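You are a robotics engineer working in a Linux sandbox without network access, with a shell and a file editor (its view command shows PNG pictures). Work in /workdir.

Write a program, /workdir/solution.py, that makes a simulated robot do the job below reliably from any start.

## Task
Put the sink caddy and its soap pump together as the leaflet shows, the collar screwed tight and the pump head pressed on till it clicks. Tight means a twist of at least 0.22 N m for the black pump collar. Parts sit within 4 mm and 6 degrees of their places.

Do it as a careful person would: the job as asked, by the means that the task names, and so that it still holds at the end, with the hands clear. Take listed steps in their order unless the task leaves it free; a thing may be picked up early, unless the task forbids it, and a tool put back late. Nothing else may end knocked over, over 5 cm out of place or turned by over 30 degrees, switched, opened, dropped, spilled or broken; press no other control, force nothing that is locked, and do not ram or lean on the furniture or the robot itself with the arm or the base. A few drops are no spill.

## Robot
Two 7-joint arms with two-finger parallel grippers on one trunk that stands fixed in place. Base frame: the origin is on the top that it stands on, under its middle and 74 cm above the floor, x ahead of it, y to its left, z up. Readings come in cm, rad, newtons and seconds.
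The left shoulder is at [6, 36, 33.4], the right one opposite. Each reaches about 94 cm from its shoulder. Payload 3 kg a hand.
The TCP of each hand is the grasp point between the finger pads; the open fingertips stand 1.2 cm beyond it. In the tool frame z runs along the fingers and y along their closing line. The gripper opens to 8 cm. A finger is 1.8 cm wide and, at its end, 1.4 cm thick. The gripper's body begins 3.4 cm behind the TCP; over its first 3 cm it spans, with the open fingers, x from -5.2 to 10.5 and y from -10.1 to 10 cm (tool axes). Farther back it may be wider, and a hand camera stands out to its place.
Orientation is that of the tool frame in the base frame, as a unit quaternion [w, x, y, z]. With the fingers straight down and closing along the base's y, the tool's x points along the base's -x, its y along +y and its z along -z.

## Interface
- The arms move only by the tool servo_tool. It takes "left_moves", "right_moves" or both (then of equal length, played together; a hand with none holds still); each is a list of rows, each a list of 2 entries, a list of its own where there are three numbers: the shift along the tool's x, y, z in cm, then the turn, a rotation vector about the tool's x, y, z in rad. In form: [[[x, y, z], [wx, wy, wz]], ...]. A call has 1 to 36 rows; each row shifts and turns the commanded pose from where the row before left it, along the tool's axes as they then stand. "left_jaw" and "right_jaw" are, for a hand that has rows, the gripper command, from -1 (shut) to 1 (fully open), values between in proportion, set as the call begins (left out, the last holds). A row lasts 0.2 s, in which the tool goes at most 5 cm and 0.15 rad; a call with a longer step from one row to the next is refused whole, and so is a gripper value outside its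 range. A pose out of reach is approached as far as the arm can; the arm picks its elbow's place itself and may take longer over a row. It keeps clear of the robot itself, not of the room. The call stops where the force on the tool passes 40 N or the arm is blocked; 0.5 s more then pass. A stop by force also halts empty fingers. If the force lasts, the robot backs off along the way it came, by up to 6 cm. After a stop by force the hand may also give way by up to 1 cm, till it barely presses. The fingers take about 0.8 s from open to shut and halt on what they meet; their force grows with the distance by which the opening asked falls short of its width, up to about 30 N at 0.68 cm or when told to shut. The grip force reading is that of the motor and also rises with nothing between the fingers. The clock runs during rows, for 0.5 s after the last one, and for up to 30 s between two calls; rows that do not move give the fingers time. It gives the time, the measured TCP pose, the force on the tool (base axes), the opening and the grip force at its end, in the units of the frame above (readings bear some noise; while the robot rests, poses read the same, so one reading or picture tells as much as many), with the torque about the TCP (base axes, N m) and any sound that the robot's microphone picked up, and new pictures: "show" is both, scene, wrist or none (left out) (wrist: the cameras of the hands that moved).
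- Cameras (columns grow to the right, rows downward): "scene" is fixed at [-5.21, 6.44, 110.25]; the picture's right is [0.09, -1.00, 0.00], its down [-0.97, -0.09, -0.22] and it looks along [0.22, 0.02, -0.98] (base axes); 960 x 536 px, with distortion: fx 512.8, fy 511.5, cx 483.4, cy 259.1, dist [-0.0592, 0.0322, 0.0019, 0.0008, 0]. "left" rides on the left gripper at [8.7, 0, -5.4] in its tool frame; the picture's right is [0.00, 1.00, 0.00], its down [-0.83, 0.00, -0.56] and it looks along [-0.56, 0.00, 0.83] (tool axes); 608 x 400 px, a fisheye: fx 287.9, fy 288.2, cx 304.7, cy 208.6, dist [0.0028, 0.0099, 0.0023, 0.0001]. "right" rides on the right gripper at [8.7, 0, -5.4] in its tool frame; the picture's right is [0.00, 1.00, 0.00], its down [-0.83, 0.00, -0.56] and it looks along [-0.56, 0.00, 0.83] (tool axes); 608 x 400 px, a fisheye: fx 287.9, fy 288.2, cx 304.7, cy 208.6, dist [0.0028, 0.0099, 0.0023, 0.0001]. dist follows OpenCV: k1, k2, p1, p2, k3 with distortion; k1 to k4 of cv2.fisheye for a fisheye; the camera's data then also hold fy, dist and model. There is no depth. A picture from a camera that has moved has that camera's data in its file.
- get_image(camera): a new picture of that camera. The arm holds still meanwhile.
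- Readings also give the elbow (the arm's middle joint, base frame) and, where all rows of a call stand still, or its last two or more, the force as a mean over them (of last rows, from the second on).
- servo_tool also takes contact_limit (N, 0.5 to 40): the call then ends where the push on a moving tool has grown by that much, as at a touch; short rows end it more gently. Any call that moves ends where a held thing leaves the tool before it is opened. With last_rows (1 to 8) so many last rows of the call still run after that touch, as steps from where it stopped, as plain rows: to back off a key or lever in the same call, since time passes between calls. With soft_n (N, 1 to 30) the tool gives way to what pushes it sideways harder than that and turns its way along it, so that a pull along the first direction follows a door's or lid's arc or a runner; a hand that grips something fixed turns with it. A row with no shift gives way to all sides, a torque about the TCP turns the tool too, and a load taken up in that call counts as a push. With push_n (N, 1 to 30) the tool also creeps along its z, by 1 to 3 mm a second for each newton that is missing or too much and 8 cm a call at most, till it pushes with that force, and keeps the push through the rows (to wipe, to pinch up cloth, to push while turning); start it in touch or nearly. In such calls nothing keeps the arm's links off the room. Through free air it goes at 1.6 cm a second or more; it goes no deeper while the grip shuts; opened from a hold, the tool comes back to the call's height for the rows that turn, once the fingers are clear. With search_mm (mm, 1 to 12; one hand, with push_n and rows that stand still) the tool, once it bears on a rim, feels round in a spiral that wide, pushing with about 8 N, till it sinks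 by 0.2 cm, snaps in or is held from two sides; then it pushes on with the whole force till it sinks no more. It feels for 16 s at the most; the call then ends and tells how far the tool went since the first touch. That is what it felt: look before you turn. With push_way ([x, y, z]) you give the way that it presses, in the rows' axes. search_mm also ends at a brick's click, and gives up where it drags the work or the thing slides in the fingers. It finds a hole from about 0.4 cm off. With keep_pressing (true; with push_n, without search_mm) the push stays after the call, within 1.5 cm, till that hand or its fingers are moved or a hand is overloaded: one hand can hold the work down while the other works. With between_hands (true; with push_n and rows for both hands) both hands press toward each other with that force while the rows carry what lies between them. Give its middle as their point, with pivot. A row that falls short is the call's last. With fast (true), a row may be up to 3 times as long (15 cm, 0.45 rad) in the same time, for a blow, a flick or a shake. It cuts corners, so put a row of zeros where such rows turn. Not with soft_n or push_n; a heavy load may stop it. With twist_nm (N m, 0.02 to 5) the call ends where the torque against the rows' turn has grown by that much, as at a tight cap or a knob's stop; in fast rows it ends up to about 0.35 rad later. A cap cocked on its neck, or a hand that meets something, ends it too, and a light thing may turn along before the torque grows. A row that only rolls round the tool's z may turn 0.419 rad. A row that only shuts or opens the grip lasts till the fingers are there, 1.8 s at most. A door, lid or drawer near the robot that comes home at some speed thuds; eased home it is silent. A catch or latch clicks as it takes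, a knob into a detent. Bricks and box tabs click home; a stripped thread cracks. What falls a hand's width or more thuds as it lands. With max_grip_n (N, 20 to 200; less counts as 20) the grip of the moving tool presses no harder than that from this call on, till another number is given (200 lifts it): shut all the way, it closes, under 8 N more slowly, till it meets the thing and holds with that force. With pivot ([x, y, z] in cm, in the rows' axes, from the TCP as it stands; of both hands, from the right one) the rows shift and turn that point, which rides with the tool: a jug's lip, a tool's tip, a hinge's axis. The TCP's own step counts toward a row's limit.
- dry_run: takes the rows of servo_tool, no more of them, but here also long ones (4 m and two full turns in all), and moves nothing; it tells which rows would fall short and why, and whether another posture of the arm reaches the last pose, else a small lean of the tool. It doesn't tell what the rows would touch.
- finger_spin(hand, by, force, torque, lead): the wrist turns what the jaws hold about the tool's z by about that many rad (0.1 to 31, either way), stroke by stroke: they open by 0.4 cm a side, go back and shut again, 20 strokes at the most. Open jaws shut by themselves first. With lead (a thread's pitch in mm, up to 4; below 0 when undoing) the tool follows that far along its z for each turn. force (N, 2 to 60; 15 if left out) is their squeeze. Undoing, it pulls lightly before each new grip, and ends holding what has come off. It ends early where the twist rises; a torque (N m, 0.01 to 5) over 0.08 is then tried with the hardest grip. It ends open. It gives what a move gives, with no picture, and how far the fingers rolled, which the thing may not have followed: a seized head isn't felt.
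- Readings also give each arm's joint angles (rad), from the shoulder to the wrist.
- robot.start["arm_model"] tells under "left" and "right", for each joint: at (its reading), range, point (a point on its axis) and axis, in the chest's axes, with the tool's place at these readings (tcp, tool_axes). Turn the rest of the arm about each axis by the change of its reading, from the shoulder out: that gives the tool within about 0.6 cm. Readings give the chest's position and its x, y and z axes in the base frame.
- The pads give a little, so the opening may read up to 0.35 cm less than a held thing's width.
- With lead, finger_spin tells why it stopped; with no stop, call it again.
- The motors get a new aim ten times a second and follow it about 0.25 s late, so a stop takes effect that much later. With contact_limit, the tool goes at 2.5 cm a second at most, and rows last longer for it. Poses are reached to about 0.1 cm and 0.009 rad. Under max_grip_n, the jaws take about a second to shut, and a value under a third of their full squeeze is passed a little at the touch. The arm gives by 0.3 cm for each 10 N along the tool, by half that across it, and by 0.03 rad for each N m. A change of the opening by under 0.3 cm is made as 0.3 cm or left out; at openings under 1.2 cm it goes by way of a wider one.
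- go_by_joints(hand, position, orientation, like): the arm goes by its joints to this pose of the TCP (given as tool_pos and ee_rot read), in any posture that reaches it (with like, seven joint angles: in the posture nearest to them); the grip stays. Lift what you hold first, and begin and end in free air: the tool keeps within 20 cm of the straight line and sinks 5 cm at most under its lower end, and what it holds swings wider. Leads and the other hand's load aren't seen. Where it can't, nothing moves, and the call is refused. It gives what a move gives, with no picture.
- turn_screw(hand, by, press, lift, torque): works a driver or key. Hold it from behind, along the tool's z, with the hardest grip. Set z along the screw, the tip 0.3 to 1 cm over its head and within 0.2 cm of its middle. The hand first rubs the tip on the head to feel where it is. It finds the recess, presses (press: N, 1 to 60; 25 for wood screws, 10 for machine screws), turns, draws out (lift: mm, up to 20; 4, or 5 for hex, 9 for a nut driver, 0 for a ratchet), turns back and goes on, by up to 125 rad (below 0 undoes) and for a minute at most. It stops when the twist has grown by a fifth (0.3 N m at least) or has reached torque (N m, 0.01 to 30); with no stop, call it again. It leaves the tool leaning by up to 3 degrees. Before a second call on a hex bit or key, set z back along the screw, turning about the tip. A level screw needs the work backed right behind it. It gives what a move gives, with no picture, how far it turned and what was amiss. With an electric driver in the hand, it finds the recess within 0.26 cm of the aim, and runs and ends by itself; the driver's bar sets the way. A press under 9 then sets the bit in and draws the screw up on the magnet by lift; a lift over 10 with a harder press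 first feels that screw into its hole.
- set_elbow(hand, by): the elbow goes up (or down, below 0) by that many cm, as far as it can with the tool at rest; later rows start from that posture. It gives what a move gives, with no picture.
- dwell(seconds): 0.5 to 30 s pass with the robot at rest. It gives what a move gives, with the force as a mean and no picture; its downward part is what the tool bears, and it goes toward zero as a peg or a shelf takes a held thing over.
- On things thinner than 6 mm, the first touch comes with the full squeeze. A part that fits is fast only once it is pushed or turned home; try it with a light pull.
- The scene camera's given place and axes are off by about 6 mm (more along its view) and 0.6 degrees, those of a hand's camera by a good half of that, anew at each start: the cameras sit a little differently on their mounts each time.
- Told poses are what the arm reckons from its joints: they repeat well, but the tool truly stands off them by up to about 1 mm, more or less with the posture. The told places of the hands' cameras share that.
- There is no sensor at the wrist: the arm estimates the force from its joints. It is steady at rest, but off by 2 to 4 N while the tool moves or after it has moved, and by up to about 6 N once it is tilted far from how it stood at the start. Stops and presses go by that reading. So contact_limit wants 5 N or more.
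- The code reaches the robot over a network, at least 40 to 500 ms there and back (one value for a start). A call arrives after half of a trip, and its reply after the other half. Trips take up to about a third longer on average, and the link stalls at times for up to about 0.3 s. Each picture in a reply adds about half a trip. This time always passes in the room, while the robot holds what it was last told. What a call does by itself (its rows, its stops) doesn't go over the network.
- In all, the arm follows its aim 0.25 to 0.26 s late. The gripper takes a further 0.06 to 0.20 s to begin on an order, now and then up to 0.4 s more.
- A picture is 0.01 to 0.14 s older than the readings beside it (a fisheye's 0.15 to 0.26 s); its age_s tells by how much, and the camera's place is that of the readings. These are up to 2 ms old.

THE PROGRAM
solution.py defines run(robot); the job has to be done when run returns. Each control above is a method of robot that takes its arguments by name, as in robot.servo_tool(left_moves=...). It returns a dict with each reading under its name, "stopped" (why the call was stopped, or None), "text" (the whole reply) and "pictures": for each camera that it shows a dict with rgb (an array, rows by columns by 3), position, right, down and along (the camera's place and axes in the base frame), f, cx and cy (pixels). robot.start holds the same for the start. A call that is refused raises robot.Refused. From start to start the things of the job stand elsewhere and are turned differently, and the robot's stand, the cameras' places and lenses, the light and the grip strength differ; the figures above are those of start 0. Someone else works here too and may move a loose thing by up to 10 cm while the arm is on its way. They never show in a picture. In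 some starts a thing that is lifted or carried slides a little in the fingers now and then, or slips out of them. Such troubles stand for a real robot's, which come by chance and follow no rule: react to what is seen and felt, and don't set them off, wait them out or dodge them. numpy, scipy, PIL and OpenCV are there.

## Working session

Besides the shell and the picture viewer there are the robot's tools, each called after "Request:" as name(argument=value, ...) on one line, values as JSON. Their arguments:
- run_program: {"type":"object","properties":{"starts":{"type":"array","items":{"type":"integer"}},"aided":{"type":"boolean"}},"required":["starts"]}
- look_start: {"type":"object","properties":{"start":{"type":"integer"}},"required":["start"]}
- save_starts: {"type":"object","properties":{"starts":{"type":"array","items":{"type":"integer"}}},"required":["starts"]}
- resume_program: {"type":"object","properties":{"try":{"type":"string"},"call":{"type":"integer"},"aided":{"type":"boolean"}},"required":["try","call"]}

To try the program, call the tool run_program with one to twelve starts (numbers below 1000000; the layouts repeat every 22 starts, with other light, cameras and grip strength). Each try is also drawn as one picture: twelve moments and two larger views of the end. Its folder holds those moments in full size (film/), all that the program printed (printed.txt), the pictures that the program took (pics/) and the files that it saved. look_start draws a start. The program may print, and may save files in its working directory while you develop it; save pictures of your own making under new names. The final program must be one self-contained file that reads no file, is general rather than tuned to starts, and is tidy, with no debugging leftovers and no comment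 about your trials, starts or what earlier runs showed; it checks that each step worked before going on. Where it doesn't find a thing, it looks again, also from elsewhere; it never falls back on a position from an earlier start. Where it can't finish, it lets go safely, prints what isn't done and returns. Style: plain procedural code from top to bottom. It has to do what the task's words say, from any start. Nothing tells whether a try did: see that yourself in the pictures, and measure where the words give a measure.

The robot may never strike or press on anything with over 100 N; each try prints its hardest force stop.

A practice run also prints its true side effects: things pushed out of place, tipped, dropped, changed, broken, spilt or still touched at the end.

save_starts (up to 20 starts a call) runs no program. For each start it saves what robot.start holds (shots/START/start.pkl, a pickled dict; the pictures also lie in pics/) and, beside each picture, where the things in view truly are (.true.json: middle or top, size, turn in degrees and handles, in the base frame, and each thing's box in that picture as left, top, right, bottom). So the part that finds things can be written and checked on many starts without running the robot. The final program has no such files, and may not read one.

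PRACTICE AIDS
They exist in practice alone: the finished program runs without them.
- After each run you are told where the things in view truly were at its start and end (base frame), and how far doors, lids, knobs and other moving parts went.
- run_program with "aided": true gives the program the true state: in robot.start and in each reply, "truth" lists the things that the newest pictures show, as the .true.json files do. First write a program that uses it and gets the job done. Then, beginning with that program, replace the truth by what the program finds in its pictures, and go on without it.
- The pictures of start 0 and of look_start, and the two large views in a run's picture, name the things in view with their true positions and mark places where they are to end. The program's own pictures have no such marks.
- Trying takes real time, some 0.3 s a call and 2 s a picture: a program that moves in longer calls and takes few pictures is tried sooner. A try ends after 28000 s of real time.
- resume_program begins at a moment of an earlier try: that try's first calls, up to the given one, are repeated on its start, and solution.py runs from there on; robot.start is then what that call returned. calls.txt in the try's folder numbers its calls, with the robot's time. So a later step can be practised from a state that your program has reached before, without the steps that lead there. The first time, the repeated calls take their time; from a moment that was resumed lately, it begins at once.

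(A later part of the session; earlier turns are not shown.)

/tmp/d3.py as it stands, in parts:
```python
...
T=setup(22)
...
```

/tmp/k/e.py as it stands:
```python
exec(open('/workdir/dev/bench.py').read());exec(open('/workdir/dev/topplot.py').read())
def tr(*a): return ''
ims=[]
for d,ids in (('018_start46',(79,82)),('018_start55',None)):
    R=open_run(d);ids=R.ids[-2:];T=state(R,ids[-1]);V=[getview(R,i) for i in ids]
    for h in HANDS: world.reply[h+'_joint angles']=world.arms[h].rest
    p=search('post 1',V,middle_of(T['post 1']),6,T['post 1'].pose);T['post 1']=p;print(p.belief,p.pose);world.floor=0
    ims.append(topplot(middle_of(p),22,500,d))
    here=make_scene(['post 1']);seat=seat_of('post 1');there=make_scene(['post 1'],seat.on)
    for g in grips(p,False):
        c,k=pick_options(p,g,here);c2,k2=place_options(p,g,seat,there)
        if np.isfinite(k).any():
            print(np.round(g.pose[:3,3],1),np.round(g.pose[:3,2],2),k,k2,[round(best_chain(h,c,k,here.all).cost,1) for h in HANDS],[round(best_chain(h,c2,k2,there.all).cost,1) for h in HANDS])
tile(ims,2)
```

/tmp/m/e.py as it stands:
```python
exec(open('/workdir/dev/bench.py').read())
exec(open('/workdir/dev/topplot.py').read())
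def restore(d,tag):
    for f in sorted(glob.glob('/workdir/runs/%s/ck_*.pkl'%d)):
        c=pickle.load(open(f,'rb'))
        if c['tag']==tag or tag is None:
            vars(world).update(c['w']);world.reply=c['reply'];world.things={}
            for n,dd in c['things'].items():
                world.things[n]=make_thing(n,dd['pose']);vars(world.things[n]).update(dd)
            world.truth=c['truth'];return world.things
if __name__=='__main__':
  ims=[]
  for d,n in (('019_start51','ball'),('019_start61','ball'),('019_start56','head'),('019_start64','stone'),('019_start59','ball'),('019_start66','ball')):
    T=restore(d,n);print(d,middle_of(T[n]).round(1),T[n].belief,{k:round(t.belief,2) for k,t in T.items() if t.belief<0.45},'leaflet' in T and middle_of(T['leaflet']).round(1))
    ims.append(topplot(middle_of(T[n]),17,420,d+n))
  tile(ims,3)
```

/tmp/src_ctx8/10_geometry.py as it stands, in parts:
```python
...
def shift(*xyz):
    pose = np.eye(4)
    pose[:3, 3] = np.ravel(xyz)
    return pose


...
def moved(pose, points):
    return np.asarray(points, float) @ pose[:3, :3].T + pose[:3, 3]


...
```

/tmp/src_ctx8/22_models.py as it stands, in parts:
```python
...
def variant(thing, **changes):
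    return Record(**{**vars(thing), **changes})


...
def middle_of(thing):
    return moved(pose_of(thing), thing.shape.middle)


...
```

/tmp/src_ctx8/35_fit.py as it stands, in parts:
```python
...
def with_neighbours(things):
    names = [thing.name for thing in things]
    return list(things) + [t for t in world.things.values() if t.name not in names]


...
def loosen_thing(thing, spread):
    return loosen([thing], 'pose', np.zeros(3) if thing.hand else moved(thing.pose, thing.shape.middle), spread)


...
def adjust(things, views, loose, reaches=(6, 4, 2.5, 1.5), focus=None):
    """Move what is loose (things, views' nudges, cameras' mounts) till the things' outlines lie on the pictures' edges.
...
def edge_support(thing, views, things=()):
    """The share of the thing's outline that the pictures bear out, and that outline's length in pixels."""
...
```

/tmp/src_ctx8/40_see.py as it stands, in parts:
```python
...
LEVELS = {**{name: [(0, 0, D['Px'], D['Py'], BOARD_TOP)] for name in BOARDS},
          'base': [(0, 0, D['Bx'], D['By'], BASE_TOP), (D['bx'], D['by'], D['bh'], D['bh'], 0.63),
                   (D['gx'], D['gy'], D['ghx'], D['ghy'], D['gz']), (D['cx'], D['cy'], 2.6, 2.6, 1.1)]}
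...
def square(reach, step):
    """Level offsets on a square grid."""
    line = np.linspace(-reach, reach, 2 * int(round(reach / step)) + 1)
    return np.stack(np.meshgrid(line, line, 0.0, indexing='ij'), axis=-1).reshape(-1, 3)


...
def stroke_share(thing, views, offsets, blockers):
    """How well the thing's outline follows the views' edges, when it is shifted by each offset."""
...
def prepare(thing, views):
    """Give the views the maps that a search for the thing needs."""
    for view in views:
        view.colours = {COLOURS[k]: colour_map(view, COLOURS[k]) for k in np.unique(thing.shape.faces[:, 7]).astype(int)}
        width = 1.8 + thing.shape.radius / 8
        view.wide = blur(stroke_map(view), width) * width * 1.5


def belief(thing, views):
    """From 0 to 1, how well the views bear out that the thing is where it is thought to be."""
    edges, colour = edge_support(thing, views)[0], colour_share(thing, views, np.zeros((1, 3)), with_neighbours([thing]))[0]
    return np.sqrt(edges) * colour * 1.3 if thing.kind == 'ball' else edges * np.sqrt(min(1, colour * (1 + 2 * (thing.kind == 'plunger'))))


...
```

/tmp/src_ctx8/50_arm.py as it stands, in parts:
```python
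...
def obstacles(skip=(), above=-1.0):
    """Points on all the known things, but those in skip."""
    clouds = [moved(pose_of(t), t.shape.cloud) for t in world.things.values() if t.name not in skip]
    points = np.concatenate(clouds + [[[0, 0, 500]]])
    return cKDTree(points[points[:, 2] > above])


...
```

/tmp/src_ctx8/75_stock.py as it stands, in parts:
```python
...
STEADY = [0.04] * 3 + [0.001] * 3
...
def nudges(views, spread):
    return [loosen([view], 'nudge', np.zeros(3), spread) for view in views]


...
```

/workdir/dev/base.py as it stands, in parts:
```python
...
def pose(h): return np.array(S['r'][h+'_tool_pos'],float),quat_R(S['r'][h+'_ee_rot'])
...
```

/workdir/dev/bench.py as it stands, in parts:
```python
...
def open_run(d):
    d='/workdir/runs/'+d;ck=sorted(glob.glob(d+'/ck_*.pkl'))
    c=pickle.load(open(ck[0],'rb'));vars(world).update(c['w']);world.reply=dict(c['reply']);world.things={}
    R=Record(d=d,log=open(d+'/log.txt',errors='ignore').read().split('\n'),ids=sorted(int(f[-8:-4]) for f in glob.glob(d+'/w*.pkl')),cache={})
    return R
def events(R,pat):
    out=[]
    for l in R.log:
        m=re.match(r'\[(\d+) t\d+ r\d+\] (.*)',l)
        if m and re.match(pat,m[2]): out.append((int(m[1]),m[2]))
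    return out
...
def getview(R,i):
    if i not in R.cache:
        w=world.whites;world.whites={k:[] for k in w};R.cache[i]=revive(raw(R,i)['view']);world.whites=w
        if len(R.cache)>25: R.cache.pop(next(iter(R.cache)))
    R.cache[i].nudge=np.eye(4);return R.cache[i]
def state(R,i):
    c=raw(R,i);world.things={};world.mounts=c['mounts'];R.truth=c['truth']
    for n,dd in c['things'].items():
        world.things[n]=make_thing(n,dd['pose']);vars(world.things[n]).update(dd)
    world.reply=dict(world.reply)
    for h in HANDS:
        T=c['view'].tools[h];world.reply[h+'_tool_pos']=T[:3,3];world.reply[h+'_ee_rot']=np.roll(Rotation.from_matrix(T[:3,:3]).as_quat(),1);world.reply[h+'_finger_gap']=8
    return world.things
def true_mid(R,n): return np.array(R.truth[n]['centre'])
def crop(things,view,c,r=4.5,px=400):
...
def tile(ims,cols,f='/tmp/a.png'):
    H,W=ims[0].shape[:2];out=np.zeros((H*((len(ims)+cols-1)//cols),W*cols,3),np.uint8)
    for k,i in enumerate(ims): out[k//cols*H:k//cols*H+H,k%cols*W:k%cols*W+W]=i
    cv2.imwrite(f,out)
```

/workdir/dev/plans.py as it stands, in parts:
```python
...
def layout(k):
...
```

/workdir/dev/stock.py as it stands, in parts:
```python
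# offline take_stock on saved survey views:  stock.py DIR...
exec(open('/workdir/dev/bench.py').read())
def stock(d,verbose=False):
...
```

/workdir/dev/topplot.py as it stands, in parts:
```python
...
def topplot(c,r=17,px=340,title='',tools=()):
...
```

```bash
mkdir -p /tmp/m; cd /workdir; cat > /tmp/m/b1.py <<'E'
exec(open('/workdir/dev/bench.py').read())
ims=[]
for d in ('019_start59','019_start66','019_start69','019_start56','019_start67','019_start58','019_start64','019_start53'):
    R=open_run(d);ev=events(R,'confirm ball')[:2];views=[]
    for n,_ in ev:
        i=max(k for k in R.ids if k<=n);T=state(R,i)
        if not views: ball=T['ball'];p0=ball.pose.copy()
        T['ball']=ball
        views.append(getview(R,i));prepare(ball,views)
        b0=ball.pose
        adjust([ball], views, [loosen_thing(ball, [0.4,0.4,0.06,.02,.02,.001])] + nudges(views, STEADY), (8, 5, 3, 2, 1.5))
        old=(belief(ball,views),middle_of(ball)-true_mid(R,'ball'));oldp=ball.pose
        for v in views: v.nudge=np.eye(4)
        ball.pose=b0
        off=square(0.8,0.08)
        sc=stroke_share(ball,views,off,with_neighbours([ball]))
        ball.pose=shift(off[sc.argmax()])@b0
        e1=middle_of(ball)-true_mid(R,'ball')
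        adjust([ball], views, [loosen_thing(ball, [0.4,0.4,0.06,.02,.02,.001])] + nudges(views, STEADY), (3, 2, 1.5))
        print(d,n,'prior',(moved(b0,ball.shape.middle)-true_mid(R,'ball')).round(2),'old %.2f'%old[0],old[1].round(2),'| scan %.2f'%sc.max(),e1.round(2),'new %.2f edge %.2f'%(belief(ball,views),edge_support(ball,views)[0]),(middle_of(ball)-true_mid(R,'ball')).round(2))
        if len(ims)<8 : ims.append(crop([ball,variant(ball,pose=oldp)],views[-1],true_mid(R,'ball'),1.8,240))
tile(ims,4)
E
OPENBLAS_NUM_THREADS=1 python /tmp/m/b1.py; sed -n '/^def outline/,$p' src/35_fit.py
```

```text
019_start59 98 prior [ 0.    0.02 -0.05] old 0.29 [-0.28  0.28 -0.05] | scan 0.13 [-0.32  0.1  -0.05] new 0.31 edge 0.18 [-0.28  0.12 -0.05]
019_start59 100 prior [-0.28  0.12 -0.05] old 0.19 [-0.29  0.27 -0.05] | scan 0.19 [ 0.36 -0.04 -0.05] new 0.31 edge 0.15 [ 0.39 -0.07 -0.05]
019_start66 117 prior [ 0.05  0.23 -0.02] old 0.17 [ 0.16  0.43 -0.02] | scan 0.48 [ 0.21 -0.17 -0.02] new 0.60 edge 0.58 [ 0.12 -0.1  -0.02]
019_start66 119 prior [ 0.12 -0.1  -0.02] old 0.52 [ 0.12 -0.1  -0.  ] | scan 0.64 [ 0.2  -0.26 -0.02] new 0.51 edge 0.61 [ 0.12 -0.11 -0.  ]
019_start69 98 prior [-0.08  0.17 -0.02] old 0.17 [ 0.01 -0.01 -0.02] | scan 0.28 [-0.   -0.07 -0.02] new 0.17 edge 0.56 [ 0.02 -0.03 -0.02]
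019_start69 100 prior [ 0.02 -0.03 -0.02] old 0.21 [-0.02 -0.02 -0.02] | scan 0.30 [-0.06 -0.11 -0.02] new 0.21 edge 0.42 [-0.02 -0.02 -0.02]
019_start56 88 prior [ 0.35 -0.17 -0.02] old 0.51 [ 0.23 -0.19 -0.02] | scan 0.50 [ 0.11 -0.09 -0.02] new 0.51 edge 0.43 [ 0.22 -0.18 -0.02]
019_start56 90 prior [ 0.22 -0.18 -0.02] old 0.45 [ 0.   -0.06 -0.01] | scan 0.53 [ 0.14 -0.1  -0.02] new 0.45 edge 0.44 [ 0.   -0.06 -0.01]
019_start67 120 prior [ 0.08  0.01 -0.02] old 0.45 [-0.03 -0.21 -0.01] | scan 0.22 [ 0.   -0.23 -0.02] new 0.44 edge 0.58 [-0.04 -0.23 -0.02]
019_start67 122 prior [-0.04 -0.23 -0.02] old 0.37 [-0.07 -0.25 -0.01] | scan 0.30 [-0.12 -0.55 -0.02] new 0.40 edge 0.36 [-0.08 -0.52 -0.02]
019_start58 91 prior [ 0.1  -0.16 -0.02] old 0.57 [ 0.13  0.   -0.02] | scan 0.34 [ 0.18  0.08 -0.02] new 0.58 edge 0.34 [ 0.14  0.01 -0.02]
019_start58 93 prior [ 0.14  0.01 -0.02] old 0.52 [ 0.14  0.02 -0.02] | scan 0.41 [ 0.22  0.09 -0.02] new 0.53 edge 0.35 [ 0.15  0.02 -0.02]
019_start64 94 prior [ 0.13 -0.06 -0.02] old 0.68 [ 0.17  0.14 -0.02] | scan 0.67 [ 0.13  0.18 -0.02] new 0.68 edge 0.54 [ 0.17  0.15 -0.02]
019_start64 96 prior [ 0.17  0.15 -0.02] old 0.55 [ 0.14  0.18 -0.03] | scan 0.75 [ 0.17  0.23 -0.02] new 0.55 edge 0.53 [ 0.14  0.18 -0.03]
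019_start53 104 prior [-0.02 -0.02 -0.02] old 0.53 [ 0.04  0.12 -0.02] | scan 0.50 [ 0.22  0.14 -0.02] new 0.53 edge 0.45 [ 0.05  0.12 -0.02]
019_start53 106 prior [ 0.05  0.12 -0.02] old 0.49 [ 0.08  0.12 -0.  ] | scan 0.58 [ 0.21  0.12 -0.02] new 0.49 edge 0.57 [ 0.09  0.12 -0.01]
def outline(thing, view, things):
    """The thing's edge samples that the view should show: place, stretch and, on its rim, the way out (in its own axes)."""
    pose = parent_pose(thing, view) @ thing.pose
    place, span, one, two = np.swapaxes(thing.shape.edges, 0, 1)
    toward = unit(moved(inverse(pose), camera_pose(view)[:3, 3]) - place)
    first, second = np.sum(one * toward, axis=1) > 0, np.sum(two * toward, axis=1) > 0
    keep = np.flatnonzero((first != second) | (thing.shape.sharp & first & second))
    lifted = place[keep] + 0.12 * toward[keep] + 0.05 * unit(one + two)[keep]
    keep = keep[in_sight(moved(pose, lifted), view, things)] if len(keep) else keep
    return place[keep], span[keep], ((one + two) * (first != second)[:, None])[keep]


def edge_strength(view, spots, normals):
    """How strongly the picture changes along the normals (and not across them), in grains."""
    uu, uv, vv = np.moveaxis(sample(view.slopes, spots), -1, 0)
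    u, v = normals[..., 0], normals[..., 1]
    along = np.maximum(u * u * uu + 2 * u * v * uv + v * v * vv, 0)
    return np.sqrt(along) / view.grain, np.sqrt(np.maximum(uu + vv - along, 0)) / view.grain


def find_edges(thing, view, samples, reach):
    """For each edge sample, the nearest clear edge of the picture within reach pixels."""
    pose = parent_pose(thing, view) @ thing.pose
    points = moved(pose, samples[0])
    spots = project(view, points)
    stretch = project(view, moved(pose, samples[0] + samples[1] * 0.1)) - spots
    normals = unit(stretch) @ [[0, 1], [-1, 0]]
    offsets = np.arange(-np.ceil(reach) - 1, np.ceil(reach) + 1.1)
    strength, across = edge_strength(view, spots[:, None] + normals[:, None] * offsets[:, None], normals[:, None])
    low, here, high = strength[:, :-2], strength[:, 1:-1], strength[:, 2:]
    place = offsets[1:-1] + np.clip((low - high) / (2 * np.minimum(low + high - 2 * here, -1e-6)), -0.5, 0.5)
    clear = np.maximum(here - 1.5 * across[:, 1:-1] - 1, 0) * ((here > low) & (here >= high))
    clear = clear / (clear + 2.5)
    best = (clear * np.exp(-0.5 * (place / (0.7 * reach)) ** 2)).argmax(axis=1)
    rows = np.arange(len(best))
    return Record(points=points, spots=spots, normals=normals, offset=place[rows, best], clear=clear[rows, best],
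                  length=np.minimum(np.linalg.norm(stretch, axis=1) * 10, 8))


def loosen(owners, key, pivot, spread):
    """Let these owners' poses move as one in a fit: about the pivot, by about spread (3 shifts, 3 turns) in their parent's axes."""
    return Record(owners=owners, key=key, pivot=pivot, change=np.eye(4), weight=1 / np.asarray(spread, float) ** 2)


def loosen_thing(thing, spread):
    return loosen([thing], 'pose', np.zeros(3) if thing.hand else moved(thing.pose, thing.shape.middle), spread)


def edge_rates(thing, view, found, loose):
    """By how many pixels each loose part's shifts and turns would move the found edge samples across their edges."""
    slope = np.stack([np.sum((project(view, found.points + 0.01 * axis) - found.spots) * found.normals, axis=1)
                      for axis in np.eye(3)], axis=1) / 0.01
    rates = np.zeros((len(slope), len(loose), 6))
    for k, part in enumerate(loose):
        if any(owner is thing for owner in part.owners):
            parent, sign = parent_pose(thing, view), 1
        elif (part.owners[0] is view and thing.hand != view.hand) or (part.owners[0] is world.mounts and part.key == view.hand):
            parent, sign = view.tools[view.hand], -1
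        else:
            continue
        lever = np.cross(found.points - moved(parent @ part.change, part.pivot), slope)
        rates[:, k] = sign * np.hstack([slope @ parent[:3, :3], lever @ parent[:3, :3]])
    return rates.reshape(len(slope), -1), slope


def adjust(things, views, loose, reaches=(6, 4, 2.5, 1.5), focus=None):
    """Move what is loose (things, views' nudges, cameras' mounts) till the things' outlines lie on the pictures' edges.

    Blur makes a thing look a little thicker or thinner than it is, so each may also swell a little in each view."""
    size = 6 * len(loose)
    blockers = with_neighbours(things)
    for reach in reaches:
        sights = [(thing, view, outline(thing, view, blockers)) for thing in things for view in views]
        sights = [sight for sight in sights if len(sight[2][0])]
        matrix = np.diag(np.concatenate([part.weight for part in loose] + [np.full(len(sights), 1 / SWELL ** 2)]))
        for _ in range(2 if sights else 0):
            gone = [[*(moved(part.change, part.pivot) - part.pivot), *turn_of(part.change)] for part in loose]
            pull = -matrix[:, :size] @ np.ravel(gone)
            rates, offsets, weights = [], [], []
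            for k, (thing, view, samples) in enumerate(sights):
                found = find_edges(thing, view, samples, reach)
                rate, slope = edge_rates(thing, view, found, loose)
                outward = np.sum(slope @ (parent_pose(thing, view) @ thing.pose)[:3, :3] * samples[2], axis=1)
                rates.append(np.hstack([rate, np.sign(outward)[:, None] * (np.arange(len(sights)) == k)]))
                offsets.append(found.offset)
                away = 0 if focus is None else np.linalg.norm(found.points - focus, axis=1) / 5
                weights.append(found.clear * found.length / 4 / (1 + away ** 4))
            rates, offsets, weights = np.vstack(rates), np.concatenate(offsets), np.concatenate(weights)
            step = np.zeros(len(matrix))
            for _ in range(5):
                trust = weights / (1 + ((offsets - rates @ step) / (0.4 * reach)) ** 2) ** 2 / (0.5 + 0.25 * reach) ** 2
                step = np.linalg.solve(matrix + (rates.T * trust) @ rates, pull + (rates.T * trust) @ offsets)
            for part, row in zip(loose, step[:size].reshape(-1, 6)):
                change = shift(row[:3]) @ turn_about(moved(part.change, part.pivot), row[3:])
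                part.change = change @ part.change
                for owner in part.owners:
                    slot = owner if owner is world.mounts else vars(owner)
                    slot[part.key] = change @ slot[part.key]


def edge_support(thing, views, things=()):
    """The share of the thing's outline that the pictures bear out, and that outline's length in pixels."""
    blockers = with_neighbours([thing, *things])
    good = length = 0.0
    for view in views:
        samples = outline(thing, view, blockers)
        if len(samples[0]):
            found = find_edges(thing, view, samples, 2)
            good += np.sum(found.length * np.minimum(found.clear * 2, 1) * np.exp(-0.5 * (found.offset / 1.1) ** 2))
            length += found.length.sum()
    return good / (length + 5), length
```

View /tmp/a.png

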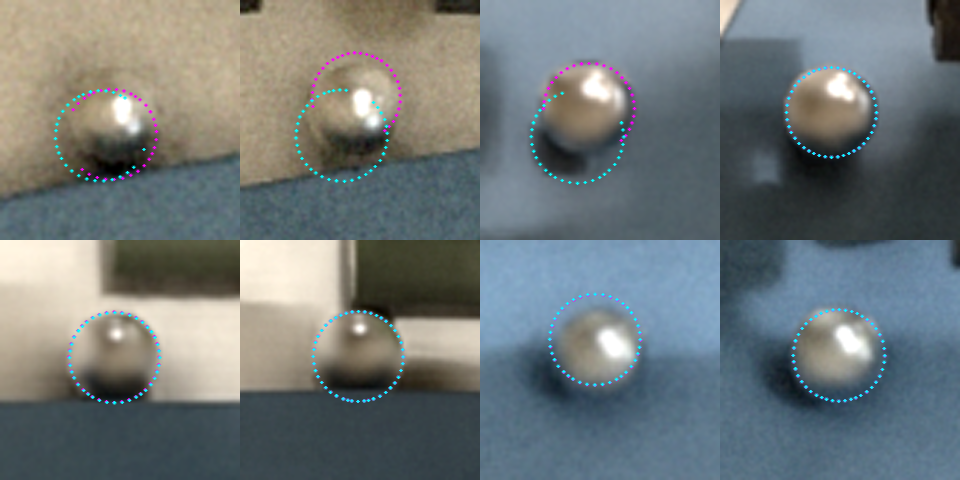

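```bash
cd /workdir; cat > /tmp/m/b2.py <<'E'
__name__='x'
exec(open('/tmp/m/e.py').read())
T=restore('019_start51','ball')
print(obstacles(['ball',*LEVELS]).query(middle_of(T['ball'])), middle_of(T['head']), T['head'].belief)
R=open_run('019_start51')
for n,l in events(R,' *(try|search) ball'): print(l[:120])
__name__='x'
exec(open('/workdir/dev/plans.py').read())
ims=[]
for k,n in ((4,'plunger'),(4,'stone'),(6,'grid'),(8,'head'),(12,'head'),(13,'rail')):
    T=layout(k);ims.append(topplot(middle_of(T[n]),17,330,'%d %s'%(k,n)))
tile(ims,3)
E
OPENBLAS_NUM_THREADS=1 python /tmp/m/b2.py
```

```text
(0.8773309530822517, 25285) [26.04 43.58  1.17] 0.613716233089338
  try ball [24.87 41.79  1.  ] 0.39 [24.9  41.8   1.21] 4
  try ball [50.37 22.79  1.8 ] 0.31 [50.25 22.99  1.48] 4
  try ball [24.37 45.29  1.  ] 0.0 [24.37 45.29  0.68] 3
  try ball [40.87 18.79  1.8 ] 0.0 [40.87 18.79  1.48] 4
search ball 0.39 [24.9  41.8   1.21] 60.79 TRUE ball=[50.2, 23.0, 1.5] y168.0 t0
```

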